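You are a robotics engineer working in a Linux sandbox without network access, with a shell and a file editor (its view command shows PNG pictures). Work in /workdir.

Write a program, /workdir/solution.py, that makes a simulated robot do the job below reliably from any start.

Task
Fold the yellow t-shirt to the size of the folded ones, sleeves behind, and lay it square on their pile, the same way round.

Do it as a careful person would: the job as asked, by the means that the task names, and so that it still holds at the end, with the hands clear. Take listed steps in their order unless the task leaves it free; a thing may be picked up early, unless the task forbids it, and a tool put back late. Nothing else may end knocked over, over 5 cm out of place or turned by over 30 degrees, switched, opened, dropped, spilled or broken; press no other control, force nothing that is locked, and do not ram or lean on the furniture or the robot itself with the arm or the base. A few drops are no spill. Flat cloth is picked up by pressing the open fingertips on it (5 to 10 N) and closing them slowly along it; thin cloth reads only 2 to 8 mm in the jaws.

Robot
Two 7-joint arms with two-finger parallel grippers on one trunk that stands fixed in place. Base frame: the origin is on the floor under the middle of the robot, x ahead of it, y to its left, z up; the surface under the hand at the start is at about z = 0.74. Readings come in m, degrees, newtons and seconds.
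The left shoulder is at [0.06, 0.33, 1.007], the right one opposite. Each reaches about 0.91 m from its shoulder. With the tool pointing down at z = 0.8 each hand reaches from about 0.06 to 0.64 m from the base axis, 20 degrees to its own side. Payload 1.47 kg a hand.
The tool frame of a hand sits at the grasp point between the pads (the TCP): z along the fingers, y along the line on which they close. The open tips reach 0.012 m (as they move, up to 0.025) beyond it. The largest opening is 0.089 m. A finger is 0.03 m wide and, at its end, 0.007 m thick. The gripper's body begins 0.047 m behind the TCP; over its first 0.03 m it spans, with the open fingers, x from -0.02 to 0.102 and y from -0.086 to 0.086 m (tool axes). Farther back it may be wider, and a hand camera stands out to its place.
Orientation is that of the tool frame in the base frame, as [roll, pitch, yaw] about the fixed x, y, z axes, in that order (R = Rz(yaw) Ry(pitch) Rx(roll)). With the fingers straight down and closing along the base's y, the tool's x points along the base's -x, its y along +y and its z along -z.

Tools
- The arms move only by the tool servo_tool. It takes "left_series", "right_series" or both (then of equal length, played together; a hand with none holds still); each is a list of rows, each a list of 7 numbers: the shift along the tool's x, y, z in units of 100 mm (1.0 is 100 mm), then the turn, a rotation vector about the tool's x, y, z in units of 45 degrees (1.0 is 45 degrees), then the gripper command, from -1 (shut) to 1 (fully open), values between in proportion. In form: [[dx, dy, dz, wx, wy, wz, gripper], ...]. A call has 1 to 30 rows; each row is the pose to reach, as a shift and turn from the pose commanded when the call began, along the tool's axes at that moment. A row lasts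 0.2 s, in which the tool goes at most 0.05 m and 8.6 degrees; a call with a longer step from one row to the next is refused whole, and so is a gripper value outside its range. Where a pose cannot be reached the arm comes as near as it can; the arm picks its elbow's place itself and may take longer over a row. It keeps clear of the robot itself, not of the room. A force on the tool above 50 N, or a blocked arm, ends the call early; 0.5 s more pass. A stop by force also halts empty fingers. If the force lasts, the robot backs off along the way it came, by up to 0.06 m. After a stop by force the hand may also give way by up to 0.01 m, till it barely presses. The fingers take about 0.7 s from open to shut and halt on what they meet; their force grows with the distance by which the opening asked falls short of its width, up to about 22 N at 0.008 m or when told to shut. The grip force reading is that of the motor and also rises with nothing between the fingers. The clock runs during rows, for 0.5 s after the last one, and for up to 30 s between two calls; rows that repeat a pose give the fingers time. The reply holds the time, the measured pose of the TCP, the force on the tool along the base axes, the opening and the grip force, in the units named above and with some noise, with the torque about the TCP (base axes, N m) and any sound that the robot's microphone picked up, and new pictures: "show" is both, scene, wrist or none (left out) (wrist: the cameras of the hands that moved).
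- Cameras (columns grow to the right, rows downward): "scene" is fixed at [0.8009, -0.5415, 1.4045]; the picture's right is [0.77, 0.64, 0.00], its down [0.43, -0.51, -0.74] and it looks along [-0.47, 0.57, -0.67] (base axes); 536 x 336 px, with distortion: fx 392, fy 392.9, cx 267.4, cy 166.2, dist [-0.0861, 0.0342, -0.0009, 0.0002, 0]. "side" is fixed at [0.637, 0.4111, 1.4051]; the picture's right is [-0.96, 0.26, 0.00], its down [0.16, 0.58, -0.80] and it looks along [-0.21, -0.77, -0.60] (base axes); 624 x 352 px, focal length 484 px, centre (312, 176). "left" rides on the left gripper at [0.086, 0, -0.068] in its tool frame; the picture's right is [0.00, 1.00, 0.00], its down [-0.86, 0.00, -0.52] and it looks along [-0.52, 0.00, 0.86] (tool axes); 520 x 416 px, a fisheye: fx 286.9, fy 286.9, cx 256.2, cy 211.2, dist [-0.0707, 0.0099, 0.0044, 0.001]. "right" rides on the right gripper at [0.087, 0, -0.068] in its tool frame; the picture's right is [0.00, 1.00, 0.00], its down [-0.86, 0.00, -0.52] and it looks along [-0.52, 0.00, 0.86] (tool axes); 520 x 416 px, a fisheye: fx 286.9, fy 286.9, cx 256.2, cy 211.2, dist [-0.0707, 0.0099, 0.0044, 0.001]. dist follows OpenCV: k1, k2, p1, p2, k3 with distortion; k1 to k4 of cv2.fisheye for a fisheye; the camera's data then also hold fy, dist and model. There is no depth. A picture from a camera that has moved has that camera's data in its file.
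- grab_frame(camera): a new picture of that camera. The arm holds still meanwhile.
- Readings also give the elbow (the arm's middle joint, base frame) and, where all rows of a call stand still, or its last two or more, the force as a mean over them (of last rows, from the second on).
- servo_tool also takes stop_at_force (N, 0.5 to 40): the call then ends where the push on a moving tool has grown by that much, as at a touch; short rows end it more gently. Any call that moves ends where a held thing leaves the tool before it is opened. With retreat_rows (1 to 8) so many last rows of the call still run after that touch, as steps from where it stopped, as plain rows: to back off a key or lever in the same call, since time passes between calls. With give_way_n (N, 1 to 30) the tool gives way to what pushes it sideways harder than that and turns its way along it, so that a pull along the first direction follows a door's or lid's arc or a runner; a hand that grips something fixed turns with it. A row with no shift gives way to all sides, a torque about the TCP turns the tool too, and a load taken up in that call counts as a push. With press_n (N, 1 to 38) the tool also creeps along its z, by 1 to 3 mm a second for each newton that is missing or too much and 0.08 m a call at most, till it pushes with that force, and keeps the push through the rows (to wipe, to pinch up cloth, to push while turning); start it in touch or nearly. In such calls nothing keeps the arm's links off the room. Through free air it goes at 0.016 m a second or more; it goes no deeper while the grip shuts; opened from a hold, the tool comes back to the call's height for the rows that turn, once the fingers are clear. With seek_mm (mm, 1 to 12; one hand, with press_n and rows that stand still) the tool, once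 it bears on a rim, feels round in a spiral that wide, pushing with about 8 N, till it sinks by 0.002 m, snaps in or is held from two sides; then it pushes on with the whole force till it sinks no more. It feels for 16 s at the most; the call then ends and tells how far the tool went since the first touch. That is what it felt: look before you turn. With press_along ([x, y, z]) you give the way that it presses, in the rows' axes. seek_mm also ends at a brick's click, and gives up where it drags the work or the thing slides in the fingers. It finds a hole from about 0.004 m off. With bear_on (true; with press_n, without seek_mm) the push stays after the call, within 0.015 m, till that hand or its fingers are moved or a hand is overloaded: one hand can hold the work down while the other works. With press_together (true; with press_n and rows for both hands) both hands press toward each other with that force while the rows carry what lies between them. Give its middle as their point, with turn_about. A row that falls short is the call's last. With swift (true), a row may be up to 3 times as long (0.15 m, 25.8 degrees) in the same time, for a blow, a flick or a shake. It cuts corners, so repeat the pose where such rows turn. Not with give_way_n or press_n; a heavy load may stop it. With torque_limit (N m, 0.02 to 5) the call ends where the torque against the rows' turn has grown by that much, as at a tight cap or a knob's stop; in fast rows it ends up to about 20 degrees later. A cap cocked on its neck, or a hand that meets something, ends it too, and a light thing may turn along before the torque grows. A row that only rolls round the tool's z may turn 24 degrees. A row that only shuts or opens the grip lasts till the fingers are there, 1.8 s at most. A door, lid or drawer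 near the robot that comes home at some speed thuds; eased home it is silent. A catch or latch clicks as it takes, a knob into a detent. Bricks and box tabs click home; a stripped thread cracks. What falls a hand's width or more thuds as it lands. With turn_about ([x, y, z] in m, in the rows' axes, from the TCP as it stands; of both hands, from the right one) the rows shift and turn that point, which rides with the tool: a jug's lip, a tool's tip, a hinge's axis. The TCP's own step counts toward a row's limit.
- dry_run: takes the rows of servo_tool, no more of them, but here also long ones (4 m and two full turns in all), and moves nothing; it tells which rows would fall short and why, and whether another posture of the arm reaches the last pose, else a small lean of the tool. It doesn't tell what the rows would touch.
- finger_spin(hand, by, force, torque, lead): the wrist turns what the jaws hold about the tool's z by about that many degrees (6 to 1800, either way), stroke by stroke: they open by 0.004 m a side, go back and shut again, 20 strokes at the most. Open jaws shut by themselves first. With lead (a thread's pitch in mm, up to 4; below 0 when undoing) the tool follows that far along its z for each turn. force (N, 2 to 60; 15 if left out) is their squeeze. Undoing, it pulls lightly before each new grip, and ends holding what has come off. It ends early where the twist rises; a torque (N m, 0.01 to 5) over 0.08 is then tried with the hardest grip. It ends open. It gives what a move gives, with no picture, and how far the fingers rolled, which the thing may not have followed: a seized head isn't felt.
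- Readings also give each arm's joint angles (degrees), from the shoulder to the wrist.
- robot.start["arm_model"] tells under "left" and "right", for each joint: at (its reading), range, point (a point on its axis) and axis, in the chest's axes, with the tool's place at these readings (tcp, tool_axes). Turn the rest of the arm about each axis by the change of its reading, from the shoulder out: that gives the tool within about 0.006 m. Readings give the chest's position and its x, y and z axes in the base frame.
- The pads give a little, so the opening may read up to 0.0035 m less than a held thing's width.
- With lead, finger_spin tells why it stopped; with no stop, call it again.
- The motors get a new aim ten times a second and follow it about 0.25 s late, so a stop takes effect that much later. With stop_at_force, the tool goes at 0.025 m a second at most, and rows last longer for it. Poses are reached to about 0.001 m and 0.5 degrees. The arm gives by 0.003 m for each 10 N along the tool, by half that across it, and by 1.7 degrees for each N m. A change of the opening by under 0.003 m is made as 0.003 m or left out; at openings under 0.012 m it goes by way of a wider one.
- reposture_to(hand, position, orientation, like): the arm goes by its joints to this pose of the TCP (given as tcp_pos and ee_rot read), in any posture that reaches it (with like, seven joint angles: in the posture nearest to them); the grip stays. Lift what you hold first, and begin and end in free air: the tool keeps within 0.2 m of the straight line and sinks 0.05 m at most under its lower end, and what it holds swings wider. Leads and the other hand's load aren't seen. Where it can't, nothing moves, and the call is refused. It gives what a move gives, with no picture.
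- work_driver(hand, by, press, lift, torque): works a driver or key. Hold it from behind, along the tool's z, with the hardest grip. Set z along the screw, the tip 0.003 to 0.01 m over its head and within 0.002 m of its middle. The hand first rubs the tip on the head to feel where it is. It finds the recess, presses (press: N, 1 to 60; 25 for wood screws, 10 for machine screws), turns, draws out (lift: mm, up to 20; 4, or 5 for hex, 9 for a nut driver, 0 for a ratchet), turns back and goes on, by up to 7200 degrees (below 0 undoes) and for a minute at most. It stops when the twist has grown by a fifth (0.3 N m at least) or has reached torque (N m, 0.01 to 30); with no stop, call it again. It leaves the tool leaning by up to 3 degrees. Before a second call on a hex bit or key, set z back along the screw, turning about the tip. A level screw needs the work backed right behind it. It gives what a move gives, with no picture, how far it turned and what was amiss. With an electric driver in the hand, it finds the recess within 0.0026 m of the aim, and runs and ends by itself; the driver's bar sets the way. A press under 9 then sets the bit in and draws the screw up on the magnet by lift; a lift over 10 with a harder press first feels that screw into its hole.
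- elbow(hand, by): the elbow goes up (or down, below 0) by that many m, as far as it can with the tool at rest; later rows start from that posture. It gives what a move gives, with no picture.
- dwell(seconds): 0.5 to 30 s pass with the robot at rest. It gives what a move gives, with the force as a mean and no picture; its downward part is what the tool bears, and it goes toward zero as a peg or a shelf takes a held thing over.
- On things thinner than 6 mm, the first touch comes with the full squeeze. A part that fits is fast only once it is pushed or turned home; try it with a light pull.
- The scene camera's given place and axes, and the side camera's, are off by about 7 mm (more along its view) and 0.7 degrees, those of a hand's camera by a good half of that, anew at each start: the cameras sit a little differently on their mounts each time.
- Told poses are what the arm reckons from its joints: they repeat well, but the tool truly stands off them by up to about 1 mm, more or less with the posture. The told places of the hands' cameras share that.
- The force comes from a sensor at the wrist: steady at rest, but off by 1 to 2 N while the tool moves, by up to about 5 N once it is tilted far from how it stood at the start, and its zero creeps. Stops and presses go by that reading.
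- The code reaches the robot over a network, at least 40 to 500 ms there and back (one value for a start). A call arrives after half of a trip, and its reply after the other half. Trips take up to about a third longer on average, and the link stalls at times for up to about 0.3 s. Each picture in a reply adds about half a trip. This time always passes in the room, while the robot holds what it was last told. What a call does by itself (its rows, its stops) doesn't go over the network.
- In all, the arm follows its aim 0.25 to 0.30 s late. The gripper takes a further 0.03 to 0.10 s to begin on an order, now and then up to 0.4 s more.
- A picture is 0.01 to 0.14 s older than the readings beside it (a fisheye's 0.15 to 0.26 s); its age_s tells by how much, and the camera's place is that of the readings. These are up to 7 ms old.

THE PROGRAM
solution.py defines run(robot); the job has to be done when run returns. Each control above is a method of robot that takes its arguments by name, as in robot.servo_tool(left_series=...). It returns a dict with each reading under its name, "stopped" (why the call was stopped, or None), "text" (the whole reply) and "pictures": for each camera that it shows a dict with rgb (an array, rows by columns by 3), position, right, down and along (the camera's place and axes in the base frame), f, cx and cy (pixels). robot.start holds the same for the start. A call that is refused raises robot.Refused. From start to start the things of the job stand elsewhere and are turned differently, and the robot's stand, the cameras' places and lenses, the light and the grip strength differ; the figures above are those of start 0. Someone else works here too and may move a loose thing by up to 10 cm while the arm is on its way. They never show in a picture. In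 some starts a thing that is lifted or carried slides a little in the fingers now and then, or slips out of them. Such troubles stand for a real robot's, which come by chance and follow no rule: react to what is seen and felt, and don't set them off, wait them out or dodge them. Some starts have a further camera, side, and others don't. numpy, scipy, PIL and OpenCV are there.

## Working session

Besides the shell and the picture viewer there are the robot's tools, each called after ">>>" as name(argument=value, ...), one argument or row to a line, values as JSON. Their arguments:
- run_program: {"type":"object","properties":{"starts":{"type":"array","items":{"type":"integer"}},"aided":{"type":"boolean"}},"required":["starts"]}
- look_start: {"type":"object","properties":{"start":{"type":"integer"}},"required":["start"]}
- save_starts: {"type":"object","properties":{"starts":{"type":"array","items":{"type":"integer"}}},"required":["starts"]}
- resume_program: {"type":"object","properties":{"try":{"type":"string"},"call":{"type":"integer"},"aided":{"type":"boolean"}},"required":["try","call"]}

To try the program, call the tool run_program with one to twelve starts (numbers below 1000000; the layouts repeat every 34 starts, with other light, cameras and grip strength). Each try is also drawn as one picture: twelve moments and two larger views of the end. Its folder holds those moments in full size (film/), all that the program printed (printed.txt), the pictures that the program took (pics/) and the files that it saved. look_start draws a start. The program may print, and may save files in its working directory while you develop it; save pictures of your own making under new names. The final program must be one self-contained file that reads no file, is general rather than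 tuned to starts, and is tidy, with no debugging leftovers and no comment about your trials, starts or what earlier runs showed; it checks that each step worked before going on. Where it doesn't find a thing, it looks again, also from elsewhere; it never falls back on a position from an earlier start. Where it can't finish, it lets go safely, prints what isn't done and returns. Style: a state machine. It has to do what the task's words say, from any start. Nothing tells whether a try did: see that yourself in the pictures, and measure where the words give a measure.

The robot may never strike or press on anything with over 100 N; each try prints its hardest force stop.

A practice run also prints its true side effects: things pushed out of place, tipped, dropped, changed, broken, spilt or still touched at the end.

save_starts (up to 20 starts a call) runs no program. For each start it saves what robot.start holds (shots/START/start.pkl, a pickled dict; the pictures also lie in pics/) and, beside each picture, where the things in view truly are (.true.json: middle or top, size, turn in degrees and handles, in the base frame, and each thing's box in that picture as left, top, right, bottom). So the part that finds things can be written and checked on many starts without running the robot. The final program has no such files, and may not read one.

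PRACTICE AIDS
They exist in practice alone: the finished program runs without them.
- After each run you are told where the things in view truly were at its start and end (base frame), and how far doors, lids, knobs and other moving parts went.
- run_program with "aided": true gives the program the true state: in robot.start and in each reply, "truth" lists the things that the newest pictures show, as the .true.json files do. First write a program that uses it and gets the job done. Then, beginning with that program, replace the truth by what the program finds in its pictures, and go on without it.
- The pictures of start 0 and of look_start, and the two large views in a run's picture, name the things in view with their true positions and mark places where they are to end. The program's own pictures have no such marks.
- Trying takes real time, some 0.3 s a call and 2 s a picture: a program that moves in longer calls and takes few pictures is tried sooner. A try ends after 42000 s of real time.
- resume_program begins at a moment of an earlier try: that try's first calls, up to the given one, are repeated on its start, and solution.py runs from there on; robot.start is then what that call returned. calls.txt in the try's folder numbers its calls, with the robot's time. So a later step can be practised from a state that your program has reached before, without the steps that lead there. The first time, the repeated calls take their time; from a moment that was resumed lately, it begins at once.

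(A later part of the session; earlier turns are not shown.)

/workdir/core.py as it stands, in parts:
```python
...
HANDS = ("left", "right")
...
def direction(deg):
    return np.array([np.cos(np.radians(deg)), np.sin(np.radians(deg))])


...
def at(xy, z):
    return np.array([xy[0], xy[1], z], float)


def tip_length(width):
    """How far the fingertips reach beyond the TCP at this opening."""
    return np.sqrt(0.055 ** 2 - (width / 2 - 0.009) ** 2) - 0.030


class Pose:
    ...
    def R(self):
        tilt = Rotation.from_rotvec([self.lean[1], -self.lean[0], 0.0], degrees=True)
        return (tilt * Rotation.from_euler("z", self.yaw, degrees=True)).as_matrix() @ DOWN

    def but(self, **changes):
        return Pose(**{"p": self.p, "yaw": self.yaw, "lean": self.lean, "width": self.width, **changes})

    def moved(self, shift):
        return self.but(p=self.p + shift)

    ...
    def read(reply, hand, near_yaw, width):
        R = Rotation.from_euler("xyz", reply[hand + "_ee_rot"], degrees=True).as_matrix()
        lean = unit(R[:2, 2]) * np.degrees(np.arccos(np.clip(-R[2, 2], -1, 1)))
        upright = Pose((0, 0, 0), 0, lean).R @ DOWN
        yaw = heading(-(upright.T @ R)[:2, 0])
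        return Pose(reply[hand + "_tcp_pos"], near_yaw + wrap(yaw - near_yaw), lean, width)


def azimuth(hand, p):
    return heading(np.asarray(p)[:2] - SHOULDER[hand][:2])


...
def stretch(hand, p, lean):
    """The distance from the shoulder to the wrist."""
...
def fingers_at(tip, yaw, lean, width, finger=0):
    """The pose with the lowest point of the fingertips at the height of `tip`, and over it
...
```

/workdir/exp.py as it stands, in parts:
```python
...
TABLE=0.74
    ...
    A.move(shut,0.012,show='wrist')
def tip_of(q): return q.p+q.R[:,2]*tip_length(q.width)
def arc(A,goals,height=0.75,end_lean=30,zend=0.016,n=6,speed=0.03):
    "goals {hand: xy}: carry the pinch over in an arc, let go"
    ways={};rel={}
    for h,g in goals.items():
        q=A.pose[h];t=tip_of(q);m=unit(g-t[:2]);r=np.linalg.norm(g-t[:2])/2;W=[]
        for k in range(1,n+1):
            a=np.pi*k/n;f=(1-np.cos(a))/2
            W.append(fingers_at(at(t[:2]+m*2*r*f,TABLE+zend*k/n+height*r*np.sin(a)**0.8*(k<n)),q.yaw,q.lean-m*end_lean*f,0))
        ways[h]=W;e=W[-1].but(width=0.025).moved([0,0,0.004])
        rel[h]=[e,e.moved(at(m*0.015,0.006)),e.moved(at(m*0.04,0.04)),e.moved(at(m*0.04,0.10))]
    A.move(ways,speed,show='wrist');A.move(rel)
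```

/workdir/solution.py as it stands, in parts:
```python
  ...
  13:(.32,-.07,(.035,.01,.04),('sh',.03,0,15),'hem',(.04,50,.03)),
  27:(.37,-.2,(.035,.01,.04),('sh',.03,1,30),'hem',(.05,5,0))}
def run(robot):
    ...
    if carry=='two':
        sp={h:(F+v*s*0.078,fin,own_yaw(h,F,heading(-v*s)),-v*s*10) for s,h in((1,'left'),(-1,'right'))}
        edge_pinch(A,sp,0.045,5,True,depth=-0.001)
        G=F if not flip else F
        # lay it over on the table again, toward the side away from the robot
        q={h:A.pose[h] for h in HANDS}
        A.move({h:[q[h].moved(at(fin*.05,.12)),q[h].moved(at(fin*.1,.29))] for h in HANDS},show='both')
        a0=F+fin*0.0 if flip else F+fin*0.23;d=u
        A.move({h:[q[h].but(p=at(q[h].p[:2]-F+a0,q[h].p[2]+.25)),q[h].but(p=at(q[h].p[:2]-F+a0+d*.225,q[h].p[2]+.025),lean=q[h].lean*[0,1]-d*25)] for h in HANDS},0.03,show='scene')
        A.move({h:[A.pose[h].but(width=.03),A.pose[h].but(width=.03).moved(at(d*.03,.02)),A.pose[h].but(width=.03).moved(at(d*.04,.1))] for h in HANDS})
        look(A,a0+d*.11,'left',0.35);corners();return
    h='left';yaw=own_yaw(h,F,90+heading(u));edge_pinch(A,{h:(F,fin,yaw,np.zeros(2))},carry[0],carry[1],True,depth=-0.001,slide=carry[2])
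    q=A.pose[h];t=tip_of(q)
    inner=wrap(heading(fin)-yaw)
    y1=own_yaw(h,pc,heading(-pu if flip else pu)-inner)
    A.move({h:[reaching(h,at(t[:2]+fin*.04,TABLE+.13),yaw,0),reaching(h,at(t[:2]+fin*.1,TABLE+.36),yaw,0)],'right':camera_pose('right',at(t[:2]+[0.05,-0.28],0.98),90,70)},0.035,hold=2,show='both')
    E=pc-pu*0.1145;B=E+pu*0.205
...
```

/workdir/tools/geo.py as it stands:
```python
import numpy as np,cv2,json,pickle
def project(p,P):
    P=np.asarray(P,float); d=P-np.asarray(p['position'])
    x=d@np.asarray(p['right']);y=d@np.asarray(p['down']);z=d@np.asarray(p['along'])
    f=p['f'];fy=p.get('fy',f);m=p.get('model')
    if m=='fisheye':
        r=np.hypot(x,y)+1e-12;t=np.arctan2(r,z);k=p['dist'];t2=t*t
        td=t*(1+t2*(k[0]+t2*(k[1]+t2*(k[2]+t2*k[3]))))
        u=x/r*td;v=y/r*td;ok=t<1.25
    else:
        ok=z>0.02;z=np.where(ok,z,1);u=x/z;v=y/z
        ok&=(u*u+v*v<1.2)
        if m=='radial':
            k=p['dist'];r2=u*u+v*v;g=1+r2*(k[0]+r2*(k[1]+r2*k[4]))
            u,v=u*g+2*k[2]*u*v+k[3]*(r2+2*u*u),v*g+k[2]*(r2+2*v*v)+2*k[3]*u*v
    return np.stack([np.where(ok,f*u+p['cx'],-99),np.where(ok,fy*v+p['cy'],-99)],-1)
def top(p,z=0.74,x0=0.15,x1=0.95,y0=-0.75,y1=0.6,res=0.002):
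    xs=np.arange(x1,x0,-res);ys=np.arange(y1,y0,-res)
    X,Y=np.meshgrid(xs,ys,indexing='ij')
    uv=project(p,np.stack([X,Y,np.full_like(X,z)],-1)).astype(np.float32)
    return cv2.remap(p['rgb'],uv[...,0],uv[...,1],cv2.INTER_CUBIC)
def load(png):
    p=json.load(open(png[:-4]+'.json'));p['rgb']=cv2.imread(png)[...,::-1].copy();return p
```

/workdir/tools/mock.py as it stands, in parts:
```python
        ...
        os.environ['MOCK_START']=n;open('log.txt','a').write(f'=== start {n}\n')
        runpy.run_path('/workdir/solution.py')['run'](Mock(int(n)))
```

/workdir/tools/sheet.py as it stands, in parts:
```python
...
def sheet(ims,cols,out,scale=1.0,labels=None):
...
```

```bash
cd /workdir; python3 - <<'E'
s=open('exp.py').read()
s=s.replace('''def tip_of(q):''','''def fit(h,q,most=0.634):
    "leans q outward about its fingertips until it is in reach"
    t=q.p+q.R[:,2]*tip_length(q.width);out=direction(azimuth(h,q.p))
    for a in range(0,110,2):
        r=q.but(lean=q.lean+out*a);r=r.moved(t-r.p-r.R[:,2]*tip_length(q.width))
        if stretch(h,r.p,r.lean)<most: return r
    return q
def tip_of(q):''')
s=s.replace('''W.append(fingers_at(at(t[:2]+m*2*r*f,TABLE+zend*k/n+height*r*np.sin(a)**0.8*(k<n)),q.yaw,q.lean-m*end_lean*f,0))''','''W.append(fit(h,fingers_at(at(t[:2]+m*2*r*f,TABLE+zend*k/n+height*r*abs(np.sin(a))**0.8*(k<n)),q.yaw,q.lean-m*end_lean*f,0)))''')
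s=s.replace('''rel[h]=[e,e.moved(at(m*0.015,0.006)),e.moved(at(m*0.04,0.04)),e.moved(at(m*0.04,0.10))]''','''rel[h]=[e]+[fit(h,e.moved(d),0.642) for d in (at(m*0.015,0.006),at(m*0.03,0.04),at(m*0.03,0.10))]''')
open('exp.py','w').write(s)
s=open('solution.py').read()
s=s.replace("27:(.37,-.2,(.035,.01,.04),('sh',.03,1,30),'hem',(.05,5,0))","15:(.22,-.1,(.035,.01,.04),('hs',.03,1,30),'top',(.05,25,.02))")
s=s.replace("q[h].but(p=at(q[h].p[:2]-F+a0+d*.225,q[h].p[2]+.025),lean=q[h].lean*[0,1]-d*25)] for h in HANDS}","fit(h,q[h].but(p=at(q[h].p[:2]-F+a0+d*.225,q[h].p[2]+.025),lean=q[h].lean*[0,1]-d*25),0.61)] for h in HANDS}")
open('solution.py','w').write(s)
E
python3 tools/mock.py 1 3 8 11 14 17 20 22 31 23 13 15; grep -n -E "===|fall short|NO PLAN|FAILED" /tmp/mock/log.txt | cut -c1-220
```

```text
1:=== start 1
90:=== start 3
178:=== start 8
267:=== start 11
355:=== start 14
435:#66 [106.0|0] l(0.736,0.017,0.853) w29.9 F(0.0,0.0,0.0) r(0.738,-0.155,0.854) w29.9 F(0.0,0.0,0.0) right hand would fall short: row 4 stretched [ 0.74319071 -0.15480101  0.89429014]
439:=== start 17
528:=== start 20
617:=== start 22
706:=== start 31
795:=== start 23
879:=== start 13
968:=== start 15
```

>>> run_program(
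  starts=[1,3,8,11,14,17,20,22,31,23,13,15],
  aided=true,
)

```text
start 1: the program ran to its end; ended at 57 s after 25 calls; force stops 0; side effects: none; picture: runs/006_start1/film.png
truly, at the start (base frame, m): yellow t-shirt middle [0.471, -0.211, 0.766], its own corners (two of the hem, then the upper outer ends) [[0.488, -0.219, 0.741], [0.459, -0.159, 0.741], [0.441, -0.121, 0.745], [0.53, -0.29, 0.741]], the middle of its top edge [0.481, -0.096, 0.741], 24% lying open; folded teal t-shirt middle [0.505, 0.253, 0.792], turned -72.0 degrees; folded cream t-shirt middle [0.504, 0.252, 0.771], turned -71.0 degrees; folded blue t-shirt middle [0.512, 0.251, 0.75], turned -73.0 degrees; caddy stopper middle [0.43, -0.66, 0.75], turned -90.0 degrees
truly, at the end (base frame, m): yellow t-shirt middle [0.437, -0.149, 0.748], its own corners (two of the hem, then the upper outer ends) [[0.267, -0.281, 0.757], [0.265, -0.026, 0.764], [0.54, -0.008, 0.747], [0.543, -0.352, 0.747]], the middle of its top edge [0.636, -0.139, 0.742], 73% lying open

start 3: the program ran to its end; ended at 60 s after 25 calls; force stops 0; side effects: none; picture: runs/006_start3/film.png
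truly, at the start (base frame, m): yellow t-shirt middle [0.558, -0.082, 0.766], its own corners (two of the hem, then the upper outer ends) [[0.577, -0.086, 0.741], [0.536, -0.034, 0.741], [0.509, -0.001, 0.745], [0.633, -0.146, 0.741]], the middle of its top edge [0.543, 0.032, 0.741], 24% lying open; folded teal t-shirt middle [0.565, 0.345, 0.792], turned -113.0 degrees; folded cream t-shirt middle [0.562, 0.347, 0.771], turned -112.0 degrees; caddy stopper middle [0.43, -0.56, 0.75], turned -90.0 degrees; folded blue t-shirt middle [0.565, 0.341, 0.75], turned -114.0 degrees
truly, at the end (base frame, m): yellow t-shirt middle [0.452, -0.065, 0.749], its own corners (two of the hem, then the upper outer ends) [[0.269, -0.212, 0.768], [0.335, 0.008, 0.764], [0.506, 0.112, 0.741], [0.56, -0.237, 0.749]], the middle of its top edge [0.639, -0.047, 0.747], 69% lying open; caddy stopper middle [0.43, -0.56, 0.75], turned -90.0 degrees; porcelain jug middle [0.326, -0.637, 0.774], turned -130.0 degrees; small tea cup middle [0.435, -0.64, 0.758], turned -90.0 degrees

start 8: the program ran to its end; ended at 65 s after 25 calls; force stops 0; side effects: none; picture: runs/006_start8/film.png
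truly, at the start (base frame, m): yellow t-shirt middle [0.475, -0.199, 0.766], its own corners (two of the hem, then the upper outer ends) [[0.494, -0.204, 0.741], [0.453, -0.151, 0.741], [0.427, -0.117, 0.745], [0.55, -0.264, 0.741]], the middle of its top edge [0.461, -0.085, 0.741], 24% lying open; folded teal t-shirt middle [0.485, 0.18, 0.792], turned -106.0 degrees; caddy stopper middle [0.43, -0.71, 0.75], turned -90.0 degrees; folded cream t-shirt middle [0.483, 0.176, 0.771], turned -105.0 degrees; folded blue t-shirt middle [0.487, 0.171, 0.75], turned -108.0 degrees; bamboo tongs middle [0.53, -0.76, 0.748], turned -102.0 degrees; small tea cup middle [0.435, -0.79, 0.758], turned -90.0 degrees; porcelain jug middle [0.326, -0.787, 0.774], turned -130.0 degrees; leaflet middle [0.739, -0.715, 0.873], turned -90.0 degrees
truly, at the end (base frame, m): yellow t-shirt middle [0.458, -0.22, 0.749], its own corners (two of the hem, then the upper outer ends) [[0.274, -0.342, 0.755], [0.33, -0.126, 0.764], [0.582, -0.153, 0.759], [0.555, -0.371, 0.743]], the middle of its top edge [0.642, -0.215, 0.749], 63% lying open

start 11: the program ran to its end; ended at 55 s after 25 calls; force stops 0; side effects: none; picture: runs/006_start11/film.png
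truly, at the start (base frame, m): yellow t-shirt middle [0.549, -0.008, 0.766], its own corners (two of the hem, then the upper outer ends) [[0.563, -0.021, 0.741], [0.555, 0.046, 0.741], [0.549, 0.087, 0.745], [0.581, -0.101, 0.741]], the middle of its top edge [0.594, 0.098, 0.741], 24% lying open; caddy stopper middle [0.43, -0.56, 0.75], turned -90.0 degrees; folded teal t-shirt middle [0.52, 0.418, 0.792], turned -117.0 degrees; folded cream t-shirt middle [0.517, 0.423, 0.771], turned -115.0 degrees; bamboo tongs middle [0.53, -0.61, 0.748], turned -102.0 degrees; folded blue t-shirt middle [0.52, 0.415, 0.75], turned -118.0 degrees; leaflet middle [0.739, -0.565, 0.873], turned -90.0 degrees; small tea cup middle [0.435, -0.64, 0.758], turned -90.0 degrees; porcelain jug middle [0.326, -0.637, 0.774], turned -130.0 degrees
truly, at the end (base frame, m): yellow t-shirt middle [0.452, 0.009, 0.748], its own corners (two of the hem, then the upper outer ends) [[0.28, -0.155, 0.748], [0.287, 0.06, 0.765], [0.578, 0.129, 0.756], [0.55, -0.167, 0.746]], the middle of its top edge [0.654, 0.021, 0.744], 70% lying open; caddy stopper middle [0.43, -0.56, 0.75], turned -90.0 degrees; porcelain jug middle [0.326, -0.637, 0.774], turned -130.0 degrees; small tea cup middle [0.435, -0.64, 0.758], turned -90.0 degrees

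start 14: the program ran to its end; ended at 61 s after 25 calls; force stops 0; side effects: none; picture: runs/006_start14/film.png
truly, at the start (base frame, m): yellow t-shirt middle [0.458, -0.028, 0.766], its own corners (two of the hem, then the upper outer ends) [[0.474, -0.038, 0.741], [0.452, 0.025, 0.741], [0.438, 0.065, 0.745], [0.508, -0.113, 0.741]], the middle of its top edge [0.481, 0.084, 0.741], 24% lying open; folded teal t-shirt middle [0.405, 0.321, 0.792], turned -96.0 degrees; folded cream t-shirt middle [0.404, 0.317, 0.771], turned -95.0 degrees; folded blue t-shirt middle [0.409, 0.309, 0.75], turned -98.0 degrees; caddy stopper middle [0.43, -0.56, 0.75], turned -90.0 degrees; bamboo tongs middle [0.53, -0.61, 0.748], turned -102.0 degrees; leaflet middle [0.739, -0.565, 0.873], turned -90.0 degrees; small tea cup middle [0.435, -0.64, 0.758], turned -90.0 degrees
truly, at the end (base frame, m): yellow t-shirt middle [0.597, -0.121, 0.756], its own corners (two of the hem, then the upper outer ends) [[0.526, -0.293, 0.748], [0.606, -0.1, 0.761], [0.687, 0.033, 0.763], [0.594, -0.199, 0.741]], the middle of its top edge [0.731, -0.082, 0.742], 38% lying open; caddy stopper middle [0.43, -0.56, 0.75], turned -90.0 degrees; porcelain jug middle [0.326, -0.637, 0.774], turned -130.0 degrees

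start 17: the program ran to its end; ended at 52 s after 25 calls; force stops 0; side effects: none; picture: runs/006_start17/film.png
truly, at the start (base frame, m): yellow t-shirt middle [0.479, 0.076, 0.766], its own corners (two of the hem, then the upper outer ends) [[0.497, 0.068, 0.741], [0.466, 0.127, 0.741], [0.445, 0.164, 0.745], [0.542, -0.001, 0.741]], the middle of its top edge [0.484, 0.19, 0.741], 24% lying open; folded teal t-shirt middle [0.518, 0.372, 0.792], turned -88.0 degrees; folded cream t-shirt middle [0.519, 0.374, 0.771], turned -86.0 degrees; folded blue t-shirt middle [0.525, 0.367, 0.75], turned -89.0 degrees; caddy stopper middle [0.43, -0.46, 0.75], turned -90.0 degrees; bamboo tongs middle [0.53, -0.51, 0.748], turned -102.0 degrees
truly, at the end (base frame, m): yellow t-shirt middle [0.448, -0.011, 0.748], its own corners (two of the hem, then the upper outer ends) [[0.265, -0.15, 0.748], [0.283, 0.114, 0.757], [0.532, 0.139, 0.742], [0.556, -0.211, 0.751]], the middle of its top edge [0.646, 0.001, 0.742], 72% lying open; porcelain jug middle [0.326, -0.537, 0.774], turned -130.0 degrees; caddy stopper middle [0.43, -0.46, 0.75], turned -90.0 degrees; small tea cup middle [0.435, -0.54, 0.758], turned -90.0 degrees; small tea caddy middle [0.32, -0.625, 0.77], turned -90.0 degrees; bamboo tongs middle [0.53, -0.51, 0.748], turned -102.0 degrees; small tea cup middle [0.42, -0.625, 0.758], turned -90.0 degrees

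start 20: the program ran to its end; ended at 142 s after 73 calls; force stops 0; side effects: none; picture: runs/006_start20/film.png
truly, at the start (base frame, m): yellow t-shirt middle [0.504, -0.101, 0.766], its own corners (two of the hem, then the upper outer ends) [[0.519, -0.113, 0.741], [0.502, -0.048, 0.741], [0.49, -0.007, 0.745], [0.548, -0.19, 0.741]], the middle of its top edge [0.534, 0.01, 0.741], 24% lying open; folded teal t-shirt middle [0.428, 0.285, 0.792], turned -77.0 degrees; folded cream t-shirt middle [0.428, 0.289, 0.771], turned -76.0 degrees; folded blue t-shirt middle [0.436, 0.286, 0.75], turned -79.0 degrees; caddy stopper middle [0.43, -0.66, 0.75], turned -90.0 degrees
truly, at the end (base frame, m): yellow t-shirt middle [0.39, 0.275, 0.823], its own corners (two of the hem, then the upper outer ends) [[0.45, 0.369, 0.804], [0.48, 0.247, 0.804], [0.414, 0.326, 0.831], [0.373, 0.232, 0.811]], the middle of its top edge [0.488, 0.29, 0.806], 25% lying open; folded teal t-shirt middle [0.428, 0.285, 0.792], turned -77.0 degrees; folded cream t-shirt middle [0.428, 0.289, 0.771], turned -76.0 degrees; folded blue t-shirt middle [0.436, 0.286, 0.75], turned -79.0 degrees

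start 22: the program ran to its end; ended at 52 s after 25 calls; force stops 0; side effects: none; picture: runs/006_start22/film.png
truly, at the start (base frame, m): yellow t-shirt middle [0.553, -0.061, 0.766], its own corners (two of the hem, then the upper outer ends) [[0.572, -0.063, 0.741], [0.525, -0.015, 0.741], [0.495, 0.014, 0.745], [0.635, -0.116, 0.741]], the middle of its top edge [0.524, 0.051, 0.741], 24% lying open; folded teal t-shirt middle [0.476, 0.272, 0.792], turned -89.0 degrees; folded cream t-shirt middle [0.477, 0.273, 0.771], turned -88.0 degrees; folded blue t-shirt middle [0.481, 0.266, 0.75], turned -91.0 degrees; caddy stopper middle [0.43, -0.61, 0.75], turned -90.0 degrees; bamboo tongs middle [0.53, -0.66, 0.748], turned -102.0 degrees; leaflet middle [0.739, -0.615, 0.873], turned -90.0 degrees
truly, at the end (base frame, m): yellow t-shirt middle [0.46, -0.112, 0.75], its own corners (two of the hem, then the upper outer ends) [[0.268, -0.243, 0.762], [0.311, -0.006, 0.76], [0.514, -0.03, 0.773], [0.562, -0.283, 0.752]], the middle of its top edge [0.611, -0.083, 0.742], 62% lying open; caddy stopper middle [0.43, -0.61, 0.75], turned -90.0 degrees

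start 31: the program ran to its end; ended at 157 s after 73 calls; force stops 0; side effects: none; picture: runs/006_start31/film.png
truly, at the start (base frame, m): yellow t-shirt middle [0.526, -0.309, 0.766], its own corners (two of the hem, then the upper outer ends) [[0.544, -0.312, 0.741], [0.498, -0.263, 0.741], [0.469, -0.233, 0.745], [0.607, -0.366, 0.741]], the middle of its top edge [0.499, -0.197, 0.741], 24% lying open; folded teal t-shirt middle [0.48, 0.188, 0.792], turned -98.0 degrees; folded cream t-shirt middle [0.478, 0.183, 0.771], turned -97.0 degrees; folded blue t-shirt middle [0.483, 0.175, 0.75], turned -99.0 degrees; caddy stopper middle [0.43, -0.76, 0.75], turned -90.0 degrees
truly, at the end (base frame, m): yellow t-shirt middle [0.45, 0.21, 0.818], its own corners (two of the hem, then the upper outer ends) [[0.6, 0.272, 0.752], [0.517, 0.122, 0.815], [0.469, 0.203, 0.838], [0.422, 0.167, 0.817]], the middle of its top edge [0.548, 0.149, 0.817], 26% lying open; folded teal t-shirt middle [0.48, 0.188, 0.792], turned -98.0 degrees; folded cream t-shirt middle [0.478, 0.183, 0.771], turned -97.0 degrees; folded blue t-shirt middle [0.483, 0.175, 0.75], turned -99.0 degrees

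start 23: the program ran to its end; ended at 61 s after 25 calls; force stops 0; side effects: none; picture: runs/006_start23/film.png
truly, at the start (base frame, m): yellow t-shirt middle [0.497, 0.008, 0.766], its own corners (two of the hem, then the upper outer ends) [[0.512, -0.004, 0.741], [0.495, 0.061, 0.741], [0.484, 0.102, 0.745], [0.54, -0.081, 0.741]], the middle of its top edge [0.528, 0.118, 0.741], 24% lying open; folded teal t-shirt middle [0.555, 0.325, 0.792], turned -64.0 degrees; folded cream t-shirt middle [0.554, 0.32, 0.771], turned -63.0 degrees; folded blue t-shirt middle [0.562, 0.318, 0.75], turned -66.0 degrees; caddy stopper middle [0.48, -0.51, 0.75], turned -90.0 degrees
truly, at the end (base frame, m): yellow t-shirt middle [0.563, -0.281, 0.759], its own corners (two of the hem, then the upper outer ends) [[0.308, -0.354, 0.745], [0.598, -0.322, 0.788], [0.734, -0.161, 0.744], [0.644, -0.336, 0.752]], the middle of its top edge [0.619, -0.284, 0.742], 30% lying open; porcelain jug middle [0.376, -0.587, 0.774], turned -130.0 degrees; caddy stopper middle [0.48, -0.51, 0.75], turned -90.0 degrees; small tea cup middle [0.485, -0.59, 0.758], turned -90.0 degrees

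start 13: the program ran to its end; ended at 62 s after 25 calls; force stops 0; side effects: none; picture: runs/006_start13/film.png
truly, at the start (base frame, m): yellow t-shirt middle [0.566, -0.034, 0.766], its own corners (two of the hem, then the upper outer ends) [[0.585, -0.035, 0.741], [0.535, 0.01, 0.741], [0.503, 0.037, 0.745], [0.651, -0.084, 0.741]], the middle of its top edge [0.531, 0.075, 0.741], 24% lying open; folded teal t-shirt middle [0.665, 0.324, 0.792], turned -94.0 degrees; folded cream t-shirt middle [0.663, 0.322, 0.771], turned -93.0 degrees; folded blue t-shirt middle [0.669, 0.314, 0.75], turned -96.0 degrees; caddy stopper middle [0.53, -0.56, 0.75], turned -90.0 degrees
truly, at the end (base frame, m): yellow t-shirt middle [0.546, -0.04, 0.748], its own corners (two of the hem, then the upper outer ends) [[0.371, -0.19, 0.762], [0.368, 0.087, 0.764], [0.582, 0.123, 0.741], [0.663, -0.225, 0.748]], the middle of its top edge [0.737, -0.038, 0.745], 72% lying open; porcelain jug middle [0.426, -0.637, 0.774], turned -130.0 degrees

start 15: the program ran to its end; ended at 55 s after 25 calls; force stops 0; side effects: none; picture: runs/006_start15/film.png
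truly, at the start (base frame, m): yellow t-shirt middle [0.474, -0.03, 0.766], its own corners (two of the hem, then the upper outer ends) [[0.487, -0.043, 0.741], [0.48, 0.023, 0.741], [0.475, 0.065, 0.745], [0.504, -0.124, 0.741]], the middle of its top edge [0.521, 0.075, 0.741], 24% lying open; folded teal t-shirt middle [0.508, 0.335, 0.792], turned -60.0 degrees; folded cream t-shirt middle [0.506, 0.33, 0.771], turned -59.0 degrees; folded blue t-shirt middle [0.515, 0.328, 0.75], turned -62.0 degrees
truly, at the end (base frame, m): yellow t-shirt middle [0.448, -0.08, 0.749], its own corners (two of the hem, then the upper outer ends) [[0.277, -0.229, 0.744], [0.295, 0.014, 0.756], [0.553, 0.017, 0.788], [0.563, -0.257, 0.748]], the middle of its top edge [0.617, -0.044, 0.742], 66% lying open; caddy stopper middle [0.43, -0.56, 0.75], turned -90.0 degrees; porcelain jug middle [0.326, -0.637, 0.774], turned -130.0 degrees; small tea cup middle [0.435, -0.64, 0.758], turned -90.0 degrees
```

```bash
cd /workdir; ls runs/006_start20 runs/006_start20/pics | head -120; cat runs/006_start20/log.txt | cut -c1-200
```

```text
runs/006_start20:
calls.txt
film
film.png
log.txt
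pics
printed.txt
solution.py
truth.jsonl

runs/006_start20/pics:
000_left.json
000_left.png
000_right.json
000_right.png
000_scene.json
000_scene.png
000_side.json
000_side.png
004_left.json
004_left.png
004_right.json
004_right.png
012_left.json
012_left.png
012_right.json
012_right.png
012_scene.json
012_scene.png
013_scene.json
013_scene.png
016_right.json
016_right.png
024_left.json
024_left.png
024_right.json
024_right.png
024_scene.json
024_scene.png
025_scene.json
025_scene.png
028_right.json
028_right.png
031_left.json
031_left.png
033_left.json
033_left.png
034_left.json
034_left.png
035_left.json
035_left.png
039_left.json
039_left.png
042_left.json
042_left.png
043_left.json
043_left.png
044_left.json
044_left.png
048_left.json
048_left.png
050_right.json
050_right.png
052_right.json
052_right.png
053_right.json
053_right.png
057_right.json
057_right.png
059_right.json
059_right.png
061_right.json
061_right.png
062_right.json
062_right.png
066_right.json
066_right.png
068_left.json
068_left.png
068_right.json
068_right.png
070_left.json
070_left.png
070_right.json
070_right.png
071_left.json
071_left.png
071_right.json
071_right.png
075_left.json
075_left.png
078_left.json
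078_left.png
079_left.json
079_left.png
080_left.json
080_left.png
080_right.json
080_right.png
080_scene.json
080_scene.png
081_left.json
081_left.png
081_right.json
081_right.png
081_scene.json
081_scene.png
082_left.json
082_left.png
082_right.json
082_right.png
082_scene.json
082_scene.png
083_left.json
083_left.png
083_scene.json
083_scene.png
084_right.json
084_right.png
086_right.json
(0.22, -0.12, (0.035, 0.01, 0.04), ('sh', 0.03, 1, 15), 'hem', (0.075, 8, 0))
#1 [3.6|10] l(0.330,0.360,1.120) w88.7 F(0.0,0.4,-0.3) r(0.466,-0.350,1.046) w88.7 F(-0.2,0.0,0.0)
left [-6.2, -38.6, -0.2, 125.1, 0.1, 93.6, 0.0]
#2 [7.5|22] l(0.330,0.360,1.120) w88.7 F(0.0,0.2,-0.1) r(0.330,-0.400,1.119) w88.7 F(0.0,0.0,0.3)
right [-15.6, -37.2, 0.5, 124.4, 0.5, 92.9, -0.7]
#3 [9.1|31] l(0.448,0.280,1.193) w88.7 F(0.1,0.2,-0.2) r(0.448,-0.279,1.194) w88.7 F(0.1,0.1,0.2)
plan 0.0 {'left': ([0.502, 0.011], 275, 270), 'right': ([0.565, -0.201], -235, -270)}
#5 [11.5|39] l(0.502,0.011,0.863) w50.0 F(-0.2,0.2,-0.3) r(0.565,-0.203,0.863) w50.0 F(-0.1,0.0,0.2)
#6 [13.1|108] l(0.503,0.011,0.765) w50.0 F(-0.6,0.4,3.1) r(0.566,-0.201,0.765) w50.3 F(-0.9,0.2,5.1)
#7 [14.9|258] l(0.503,0.011,0.767) w4.4 F(0.4,0.2,4.1) r(0.567,-0.201,0.768) w5.6 F(-1.2,-0.9,6.1)
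#8 [18.2|526] l(0.730,-0.019,1.181) w4.4 F(0.5,-0.2,-0.5) r(0.730,-0.220,1.180) w4.4 F(-0.2,0.1,-0.3)
#9 [20.8|682] l(0.730,0.021,1.181) w4.4 F(0.5,-1.3,-0.4) r(0.730,-0.261,1.180) w4.4 F(-0.1,1.2,-0.1) stopped in row 3 (right hand): the force on the tool changed by as much as was asked; the commanded
taut 0.282
#10 [25.1|943] l(0.300,0.014,0.780) w4.4 F(0.2,-0.6,0.1) r(0.301,-0.258,0.779) w4.4 F(0.0,0.7,-0.1)
#11 [27.2|1012] l(0.300,0.034,0.900) w40.5 F(0.1,0.1,-0.1) r(0.302,-0.278,0.898) w40.5 F(-0.1,0.0,0.0)
#12 [29.6|1022] l(0.333,0.359,1.120) w88.7 F(-0.2,0.2,-0.2) r(0.412,-0.121,1.147) w88.7 F(-0.2,0.1,0.0)
#13 pic right
[[0.545, -0.26, 0.742], [0.592, 0.006, 0.742], [0.392, 0.068, 0.76], [0.308, -0.239, 0.753]] [0.31, -0.005, 0.757] 0.66
plan 0.0 {'left': ([0.582, -0.001], 215, 270), 'right': ([0.538, -0.25], -235, -270)}
#15 [32.4|1031] l(0.584,0.000,0.867) w34.3 F(-0.2,0.0,-0.1) r(0.538,-0.248,0.865) w34.8 F(-0.1,0.1,0.0)
#16 [34.0|1048] l(0.583,-0.001,0.767) w34.8 F(-1.0,0.0,4.1) r(0.539,-0.249,0.767) w34.8 F(0.3,-0.1,2.6)
#17 [35.8|1101] l(0.583,-0.002,0.767) w2.7 F(-0.6,0.0,3.2) r(0.539,-0.249,0.767) w3.6 F(-0.4,1.5,3.6)
#18 [39.7|1219] l(0.718,-0.004,1.178) w2.7 F(0.3,-0.2,-0.5) r(0.720,-0.238,1.181) w3.2 F(-0.2,0.2,-0.3)
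#19 [41.5|1267] l(0.718,0.017,1.179) w2.7 F(0.3,-1.9,-0.3) r(0.720,-0.259,1.180) w3.2 F(0.1,1.9,-0.2) stopped in row 2 (right hand): the force on the tool changed by as much as was asked; the commande
taut 0.276
#20 [45.8|1373] l(0.269,0.011,0.781) w2.7 F(0.3,-1.3,-0.3) r(0.270,-0.254,0.780) w3.2 F(0.1,1.4,0.5)
#21 [48.0|1411] l(0.270,0.031,0.901) w39.6 F(-0.1,0.2,-0.6) r(0.270,-0.274,0.900) w39.3 F(0.0,0.2,-0.2)
#22 [50.4|1416] l(0.330,0.358,1.120) w88.7 F(0.0,0.2,-0.6) r(0.412,-0.121,1.147) w88.7 F(-0.1,0.1,0.0)
#23 pic right
#24 [52.4|1421] l(0.408,-0.122,1.026) w88.7 F(-0.7,-0.6,-1.4) r(0.329,-0.401,1.120) w88.7 F(0.2,0.2,-0.3)
#25 pic left
[[0.267, -0.253, 0.77], [0.278, 0.027, 0.758], [0.601, 0.095, 0.747], [0.554, -0.346, 0.752]] [0.664, -0.141, 0.742] 0.88
frame [ 0.2725 -0.113 ] [ 0.99745223 -0.07133758] 0.41250000000000003
[[0.267, -0.253, 0.77], [0.278, 0.027, 0.758], [0.601, 0.095, 0.747], [0.554, -0.346, 0.752]] [0.664, -0.141, 0.742] 0.88
#26 [53.9|1426] l(0.579,0.097,0.865) w29.9 F(-0.1,0.6,-0.5)
#27 [55.3|1441] l(0.576,0.092,0.766) w29.9 F(0.1,-0.1,3.3)
#28 [56.6|1469] l(0.575,0.077,0.767) w3.2 F(-0.3,1.0,3.5)
#29 [61.1|1551] l(0.551,-0.181,0.782) w3.2 F(-0.2,-0.1,-0.2)
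#30 [62.8|1568] l(0.549,-0.208,0.885) w25.2 F(-0.2,-0.1,-0.8)
#31 [64.9|1571] l(0.411,-0.119,1.047) w88.7 F(0.1,-0.2,-0.2) r(0.331,-0.398,1.120) w88.7 F(-0.2,0.1,0.2)
#32 pic left
[[0.253, -0.256, 0.761], [0.312, 0.022, 0.759], [0.567, -0.196, 0.763], [0.554, -0.346, 0.752]] [0.664, -0.141, 0.742] 0.69
#33 [66.3|1575] l(0.324,0.016,0.864) w29.9 F(-0.4,-0.2,-0.3)
#34 [67.7|1586] l(0.324,0.016,0.767) w29.9 F(-0.9,-0.2,5.5)
#35 [69.0|1603] l(0.325,0.002,0.767) w3.2 F(0.1,2.1,8.1)
#36 [70.9|1631] l(0.317,-0.072,0.780) w3.2 F(-0.2,-0.3,0.0)
#37 [72.6|1652] l(0.316,-0.101,0.885) w25.2 F(-0.5,-0.1,-0.3)
#38 [73.8|1657] l(0.412,-0.120,1.048) w88.7 F(0.6,-0.6,0.1) r(0.330,-0.400,1.119) w88.7 F(0.1,0.0,-0.1)
#39 pic left
[[0.252, -0.256, 0.76], [0.303, -0.068, 0.754], [0.567, -0.196, 0.763], [0.554, -0.346, 0.752]] [0.664, -0.141, 0.742] 0.67
#40 [76.4|1663] l(0.329,0.358,1.120) w88.7 F(-0.3,0.1,-0.4) r(0.528,-0.342,0.864) w29.6 F(-0.1,0.2,-0.1)
#41 [77.8|1676] r(0.530,-0.342,0.767) w29.9 F(-0.6,0.1,4.0)
#42 [79.3|1709] r(0.531,-0.327,0.767) w3.6 F(-0.6,-1.1,4.8)
#43 [82.5|1777] r(0.547,-0.101,0.782) w3.6 F(0.0,-0.2,0.5)
#44 [85.0|1805] r(0.548,-0.070,0.884) w24.8 F(-0.2,0.0,0.3)
#45 [86.8|1810] l(0.331,0.363,1.120) w88.7 F(-0.4,-0.2,-0.2) r(0.410,-0.120,1.048) w88.4 F(0.2,-0.1,0.1)
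#46 pic right
[[0.24, -0.157, 0.742], [0.303, -0.068, 0.754], [0.572, -0.175, 0.762], [0.558, -0.09, 0.773]] [0.664, -0.141, 0.742] 0.46
#47 [89.0|1816] r(0.254,-0.154,0.865) w29.6 F(0.0,-0.1,0.2)
#48 [90.5|1831] r(0.254,-0.152,0.770) w30.4 F(-3.6,-2.5,16.9)
#49 [91.7|1854] r(0.255,-0.137,0.770) w3.2 F(0.1,-4.4,16.8)
#50 [95.2|1919] r(0.244,-0.259,0.781) w0.9 F(0.3,0.4,-0.1)
#51 [98.0|1951] r(0.241,-0.291,0.884) w24.8 F(-0.4,0.2,0.0)
#52 [100.0|1957] l(0.330,0.358,1.119) w88.7 F(-0.3,0.2,-0.4) r(0.411,-0.121,1.048) w88.4 F(0.1,0.2,0.0)
#53 pic right
#54 [102.0|1962] l(0.288,-0.032,0.868) w39.9 F(-0.6,-0.2,-0.2) r(0.276,-0.196,0.868) w40.5 F(-0.3,0.3,0.0)
#55 [103.5|1984] l(0.290,-0.033,0.771) w39.9 F(0.3,-0.5,2.5) r(0.278,-0.196,0.771) w40.5 F(-0.1,0.0,2.7)
#56 [105.4|2049] l(0.309,-0.034,0.771) w6.5 F(-2.5,0.2,10.6) r(0.299,-0.197,0.770) w3.2 F(-1.9,0.8,7.4)
#57 [110.3|2242] l(0.648,-0.053,0.790) w4.8 F(0.0,0.0,-0.2) r(0.644,-0.219,0.792) w3.2 F(-0.2,0.3,0.0)
#58 [112.9|2287] l(0.676,-0.054,0.897) w24.8 F(-0.1,0.1,-0.3) r(0.671,-0.224,0.895) w25.2 F(-0.4,0.1,0.1)
#59 [114.9|2291] l(0.509,-0.135,0.997) w88.7 F(-0.7,-0.9,-0.1) r(0.329,-0.400,1.119) w88.7 F(-0.1,0.0,-0.2)
#60 pic left
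[[0.595, -0.248, 0.775], [0.661, -0.09, 0.765], [0.569, -0.182, 0.758], [0.544, -0.099, 0.754]] [0.665, -0.142, 0.742] 0.27
#61 [116.9|2301] l(0.484,-0.127,0.863) w74.8 F(-0.1,-0.2,-0.3)
#62 [118.4|2324] l(0.483,-0.129,0.765) w74.8 F(-0.1,-0.2,0.2)
#63 [120.8|2415] l(0.520,-0.132,0.772) w10.0 F(-1.5,0.2,8.3)
#64 [126.3|2629] l(0.623,-0.137,1.099) w9.2 F(0.2,0.1,-0.8) r(0.572,-0.302,0.981) w88.7 F(0.0,0.3,0.0)
#65 [131.1|2823] l(0.536,0.216,1.075) w8.3 F(0.0,-0.4,-1.3) r(0.472,0.012,0.996) w88.7 F(0.0,-0.2,-0.3)
#66 [133.3|2913] l(0.517,0.306,1.073) w8.0 F(-0.1,-0.2,-0.8) r(0.447,0.092,1.002) w88.7 F(-0.1,-0.1,0.0)
#67 [136.4|3050] l(0.380,0.274,0.908) w8.0 F(0.1,-0.3,-0.4)
#68 pic right
#69 [138.0|3119] l(0.345,0.266,0.867) w8.0 F(0.0,-0.7,-0.3) left hand out of reach, approached as far as the arm can: row 3 (row 3: joint 4, 7 at its end (1 is at the shoulder); short by 0.007 m and 1
#70 pic right
#71 [139.5|3165] l(0.345,0.265,0.868) w39.9 F(0.0,-0.4,-0.2) left hand out of reach, approached as far as the arm can: row 1 (row 1: joint 4, 7 at its end (1 is at the shoulder); short by 0.042 m and 
#72 pic right
#73 [142.2|3230] l(0.381,0.284,1.004) w88.7 F(-0.1,-0.3,-0.2) r(0.329,-0.400,1.120) w88.7 F(-0.3,-0.2,0.2)
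[[0.45, 0.369, 0.804], [0.48, 0.247, 0.804], [0.414, 0.326, 0.831], [0.373, 0.232, 0.811]] [0.488, 0.29, 0.806] 0.25
```

View /workdir/runs/006_start20/film.png

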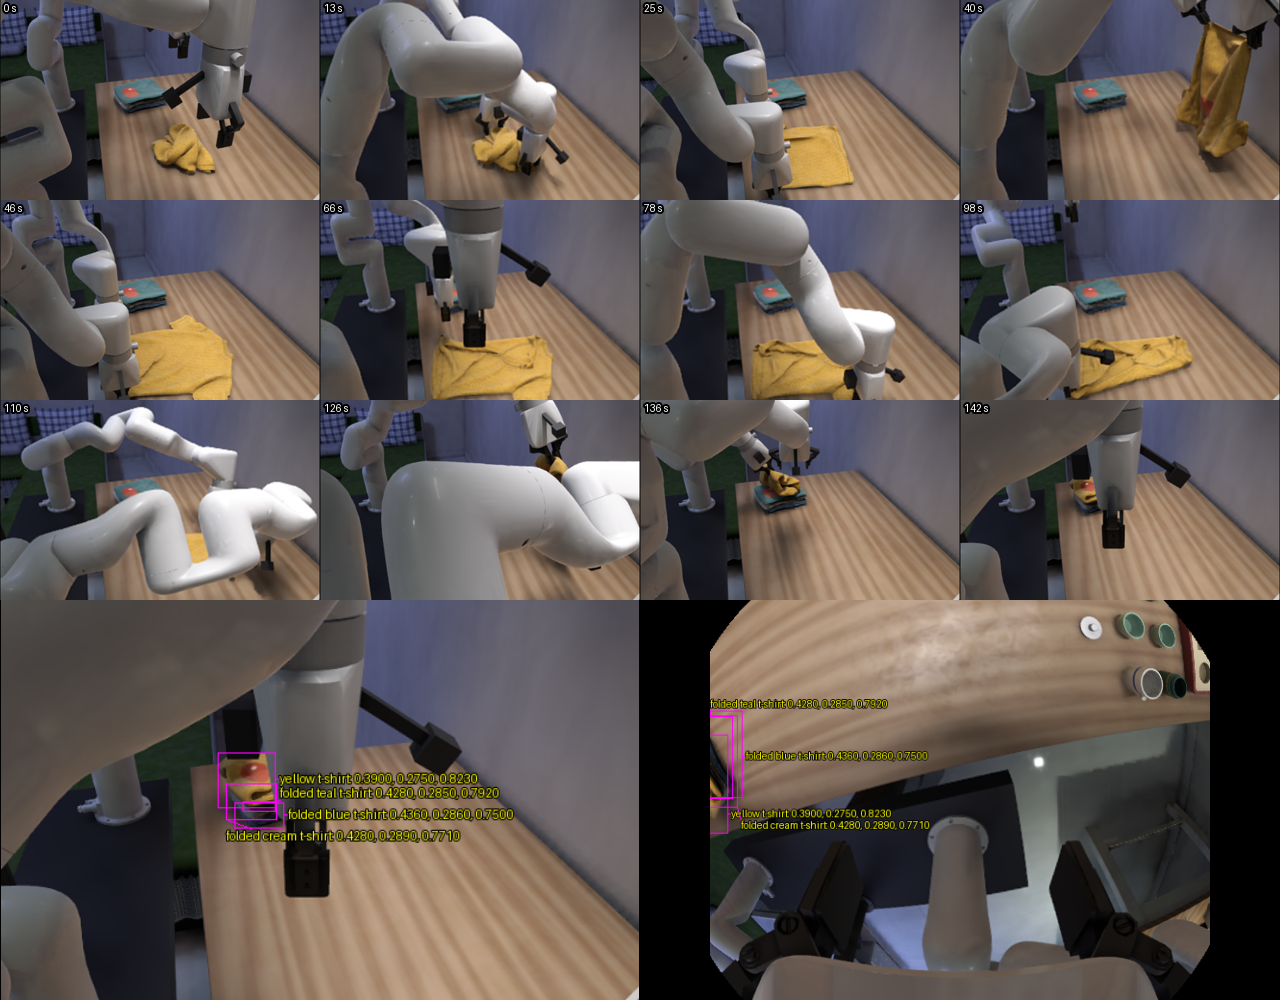

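```bash
cd /workdir; cat > tools/tops.py <<'E'
"usage: tops.py out cols z x0 x1 y0 y1 res files... ; rectified contact sheet (y0,y1 relative to the camera's y if prefixed with r)"
import sys;sys.path.insert(0,'/workdir/tools')
from geo import *;from sheet import sheet
out,cols,z,x0,x1,y0,y1,res=sys.argv[1:9];ims=[];lab=[]
for f in sys.argv[9:]:
    p=load(f);oy=p['position'][1] if y0[0]=='r' else 0;ox=p['position'][0] if x0[0]=='r' else 0
    ims.append(top(p,float(z),ox+float(x0.lstrip('r')),ox+float(x1),oy+float(y0.lstrip('r')),oy+float(y1),float(res))[...,::-1].copy());lab.append(f.split('runs/')[-1].replace('_start','.').replace('/pics','')[:-4])
sheet(ims,int(cols),out,1.0,lab)
E
for s in 1 3 8 11 14 17 20 22 31 23 13 15; do ls runs/006_start$s/pics/*_right.png | xargs -n1 basename | tr '\n' ' ' | cut -c1-120; echo; done
python3 tools/tops.py v/a.png 4 .745 r-.32 .28 r-.32 .32 .0018 $(for s in 1 3 8 11 14 17 20 22 31 23 13 15; do ls runs/006_start$s/pics/*_right.png | sed -n 6p; done)
python3 tools/tops.py v/b.png 4 .745 r-.32 .28 r-.32 .32 .0018 $(for s in 1 3 8 11 14 17 20 22 31 23 13 15; do ls runs/006_start$s/pics/*_right.png | sed -n 4p; done)
```

```text
000_right.png 004_right.png 012_right.png 016_right.png 024_right.png 028_right.png 

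000_right.png 004_right.png 012_right.png 016_right.png 025_right.png 029_right.png 

000_right.png 004_right.png 012_right.png 016_right.png 024_right.png 029_right.png 

000_right.png 004_right.png 011_right.png 015_right.png 023_right.png 027_right.png 

000_right.png 004_right.png 012_right.png 016_right.png 024_right.png 028_right.png 

000_right.png 004_right.png 012_right.png 016_right.png 024_right.png 028_right.png 

000_right.png 004_right.png 012_right.png 016_right.png 024_right.png 028_right.png 050_right.png 052_right.png 053_righ

000_right.png 004_right.png 012_right.png 016_right.png 024_right.png 028_right.png 

000_right.png 004_right.png 012_right.png 016_right.png 024_right.png 028_right.png 051_right.png 052_right.png 054_righ

000_right.png 004_right.png 012_right.png 016_right.png 024_right.png 028_right.png 

000_right.png 004_right.png 012_right.png 017_right.png 024_right.png 028_right.png 

000_right.png 004_right.png 012_right.png 016_right.png 024_right.png 028_right.png 
```

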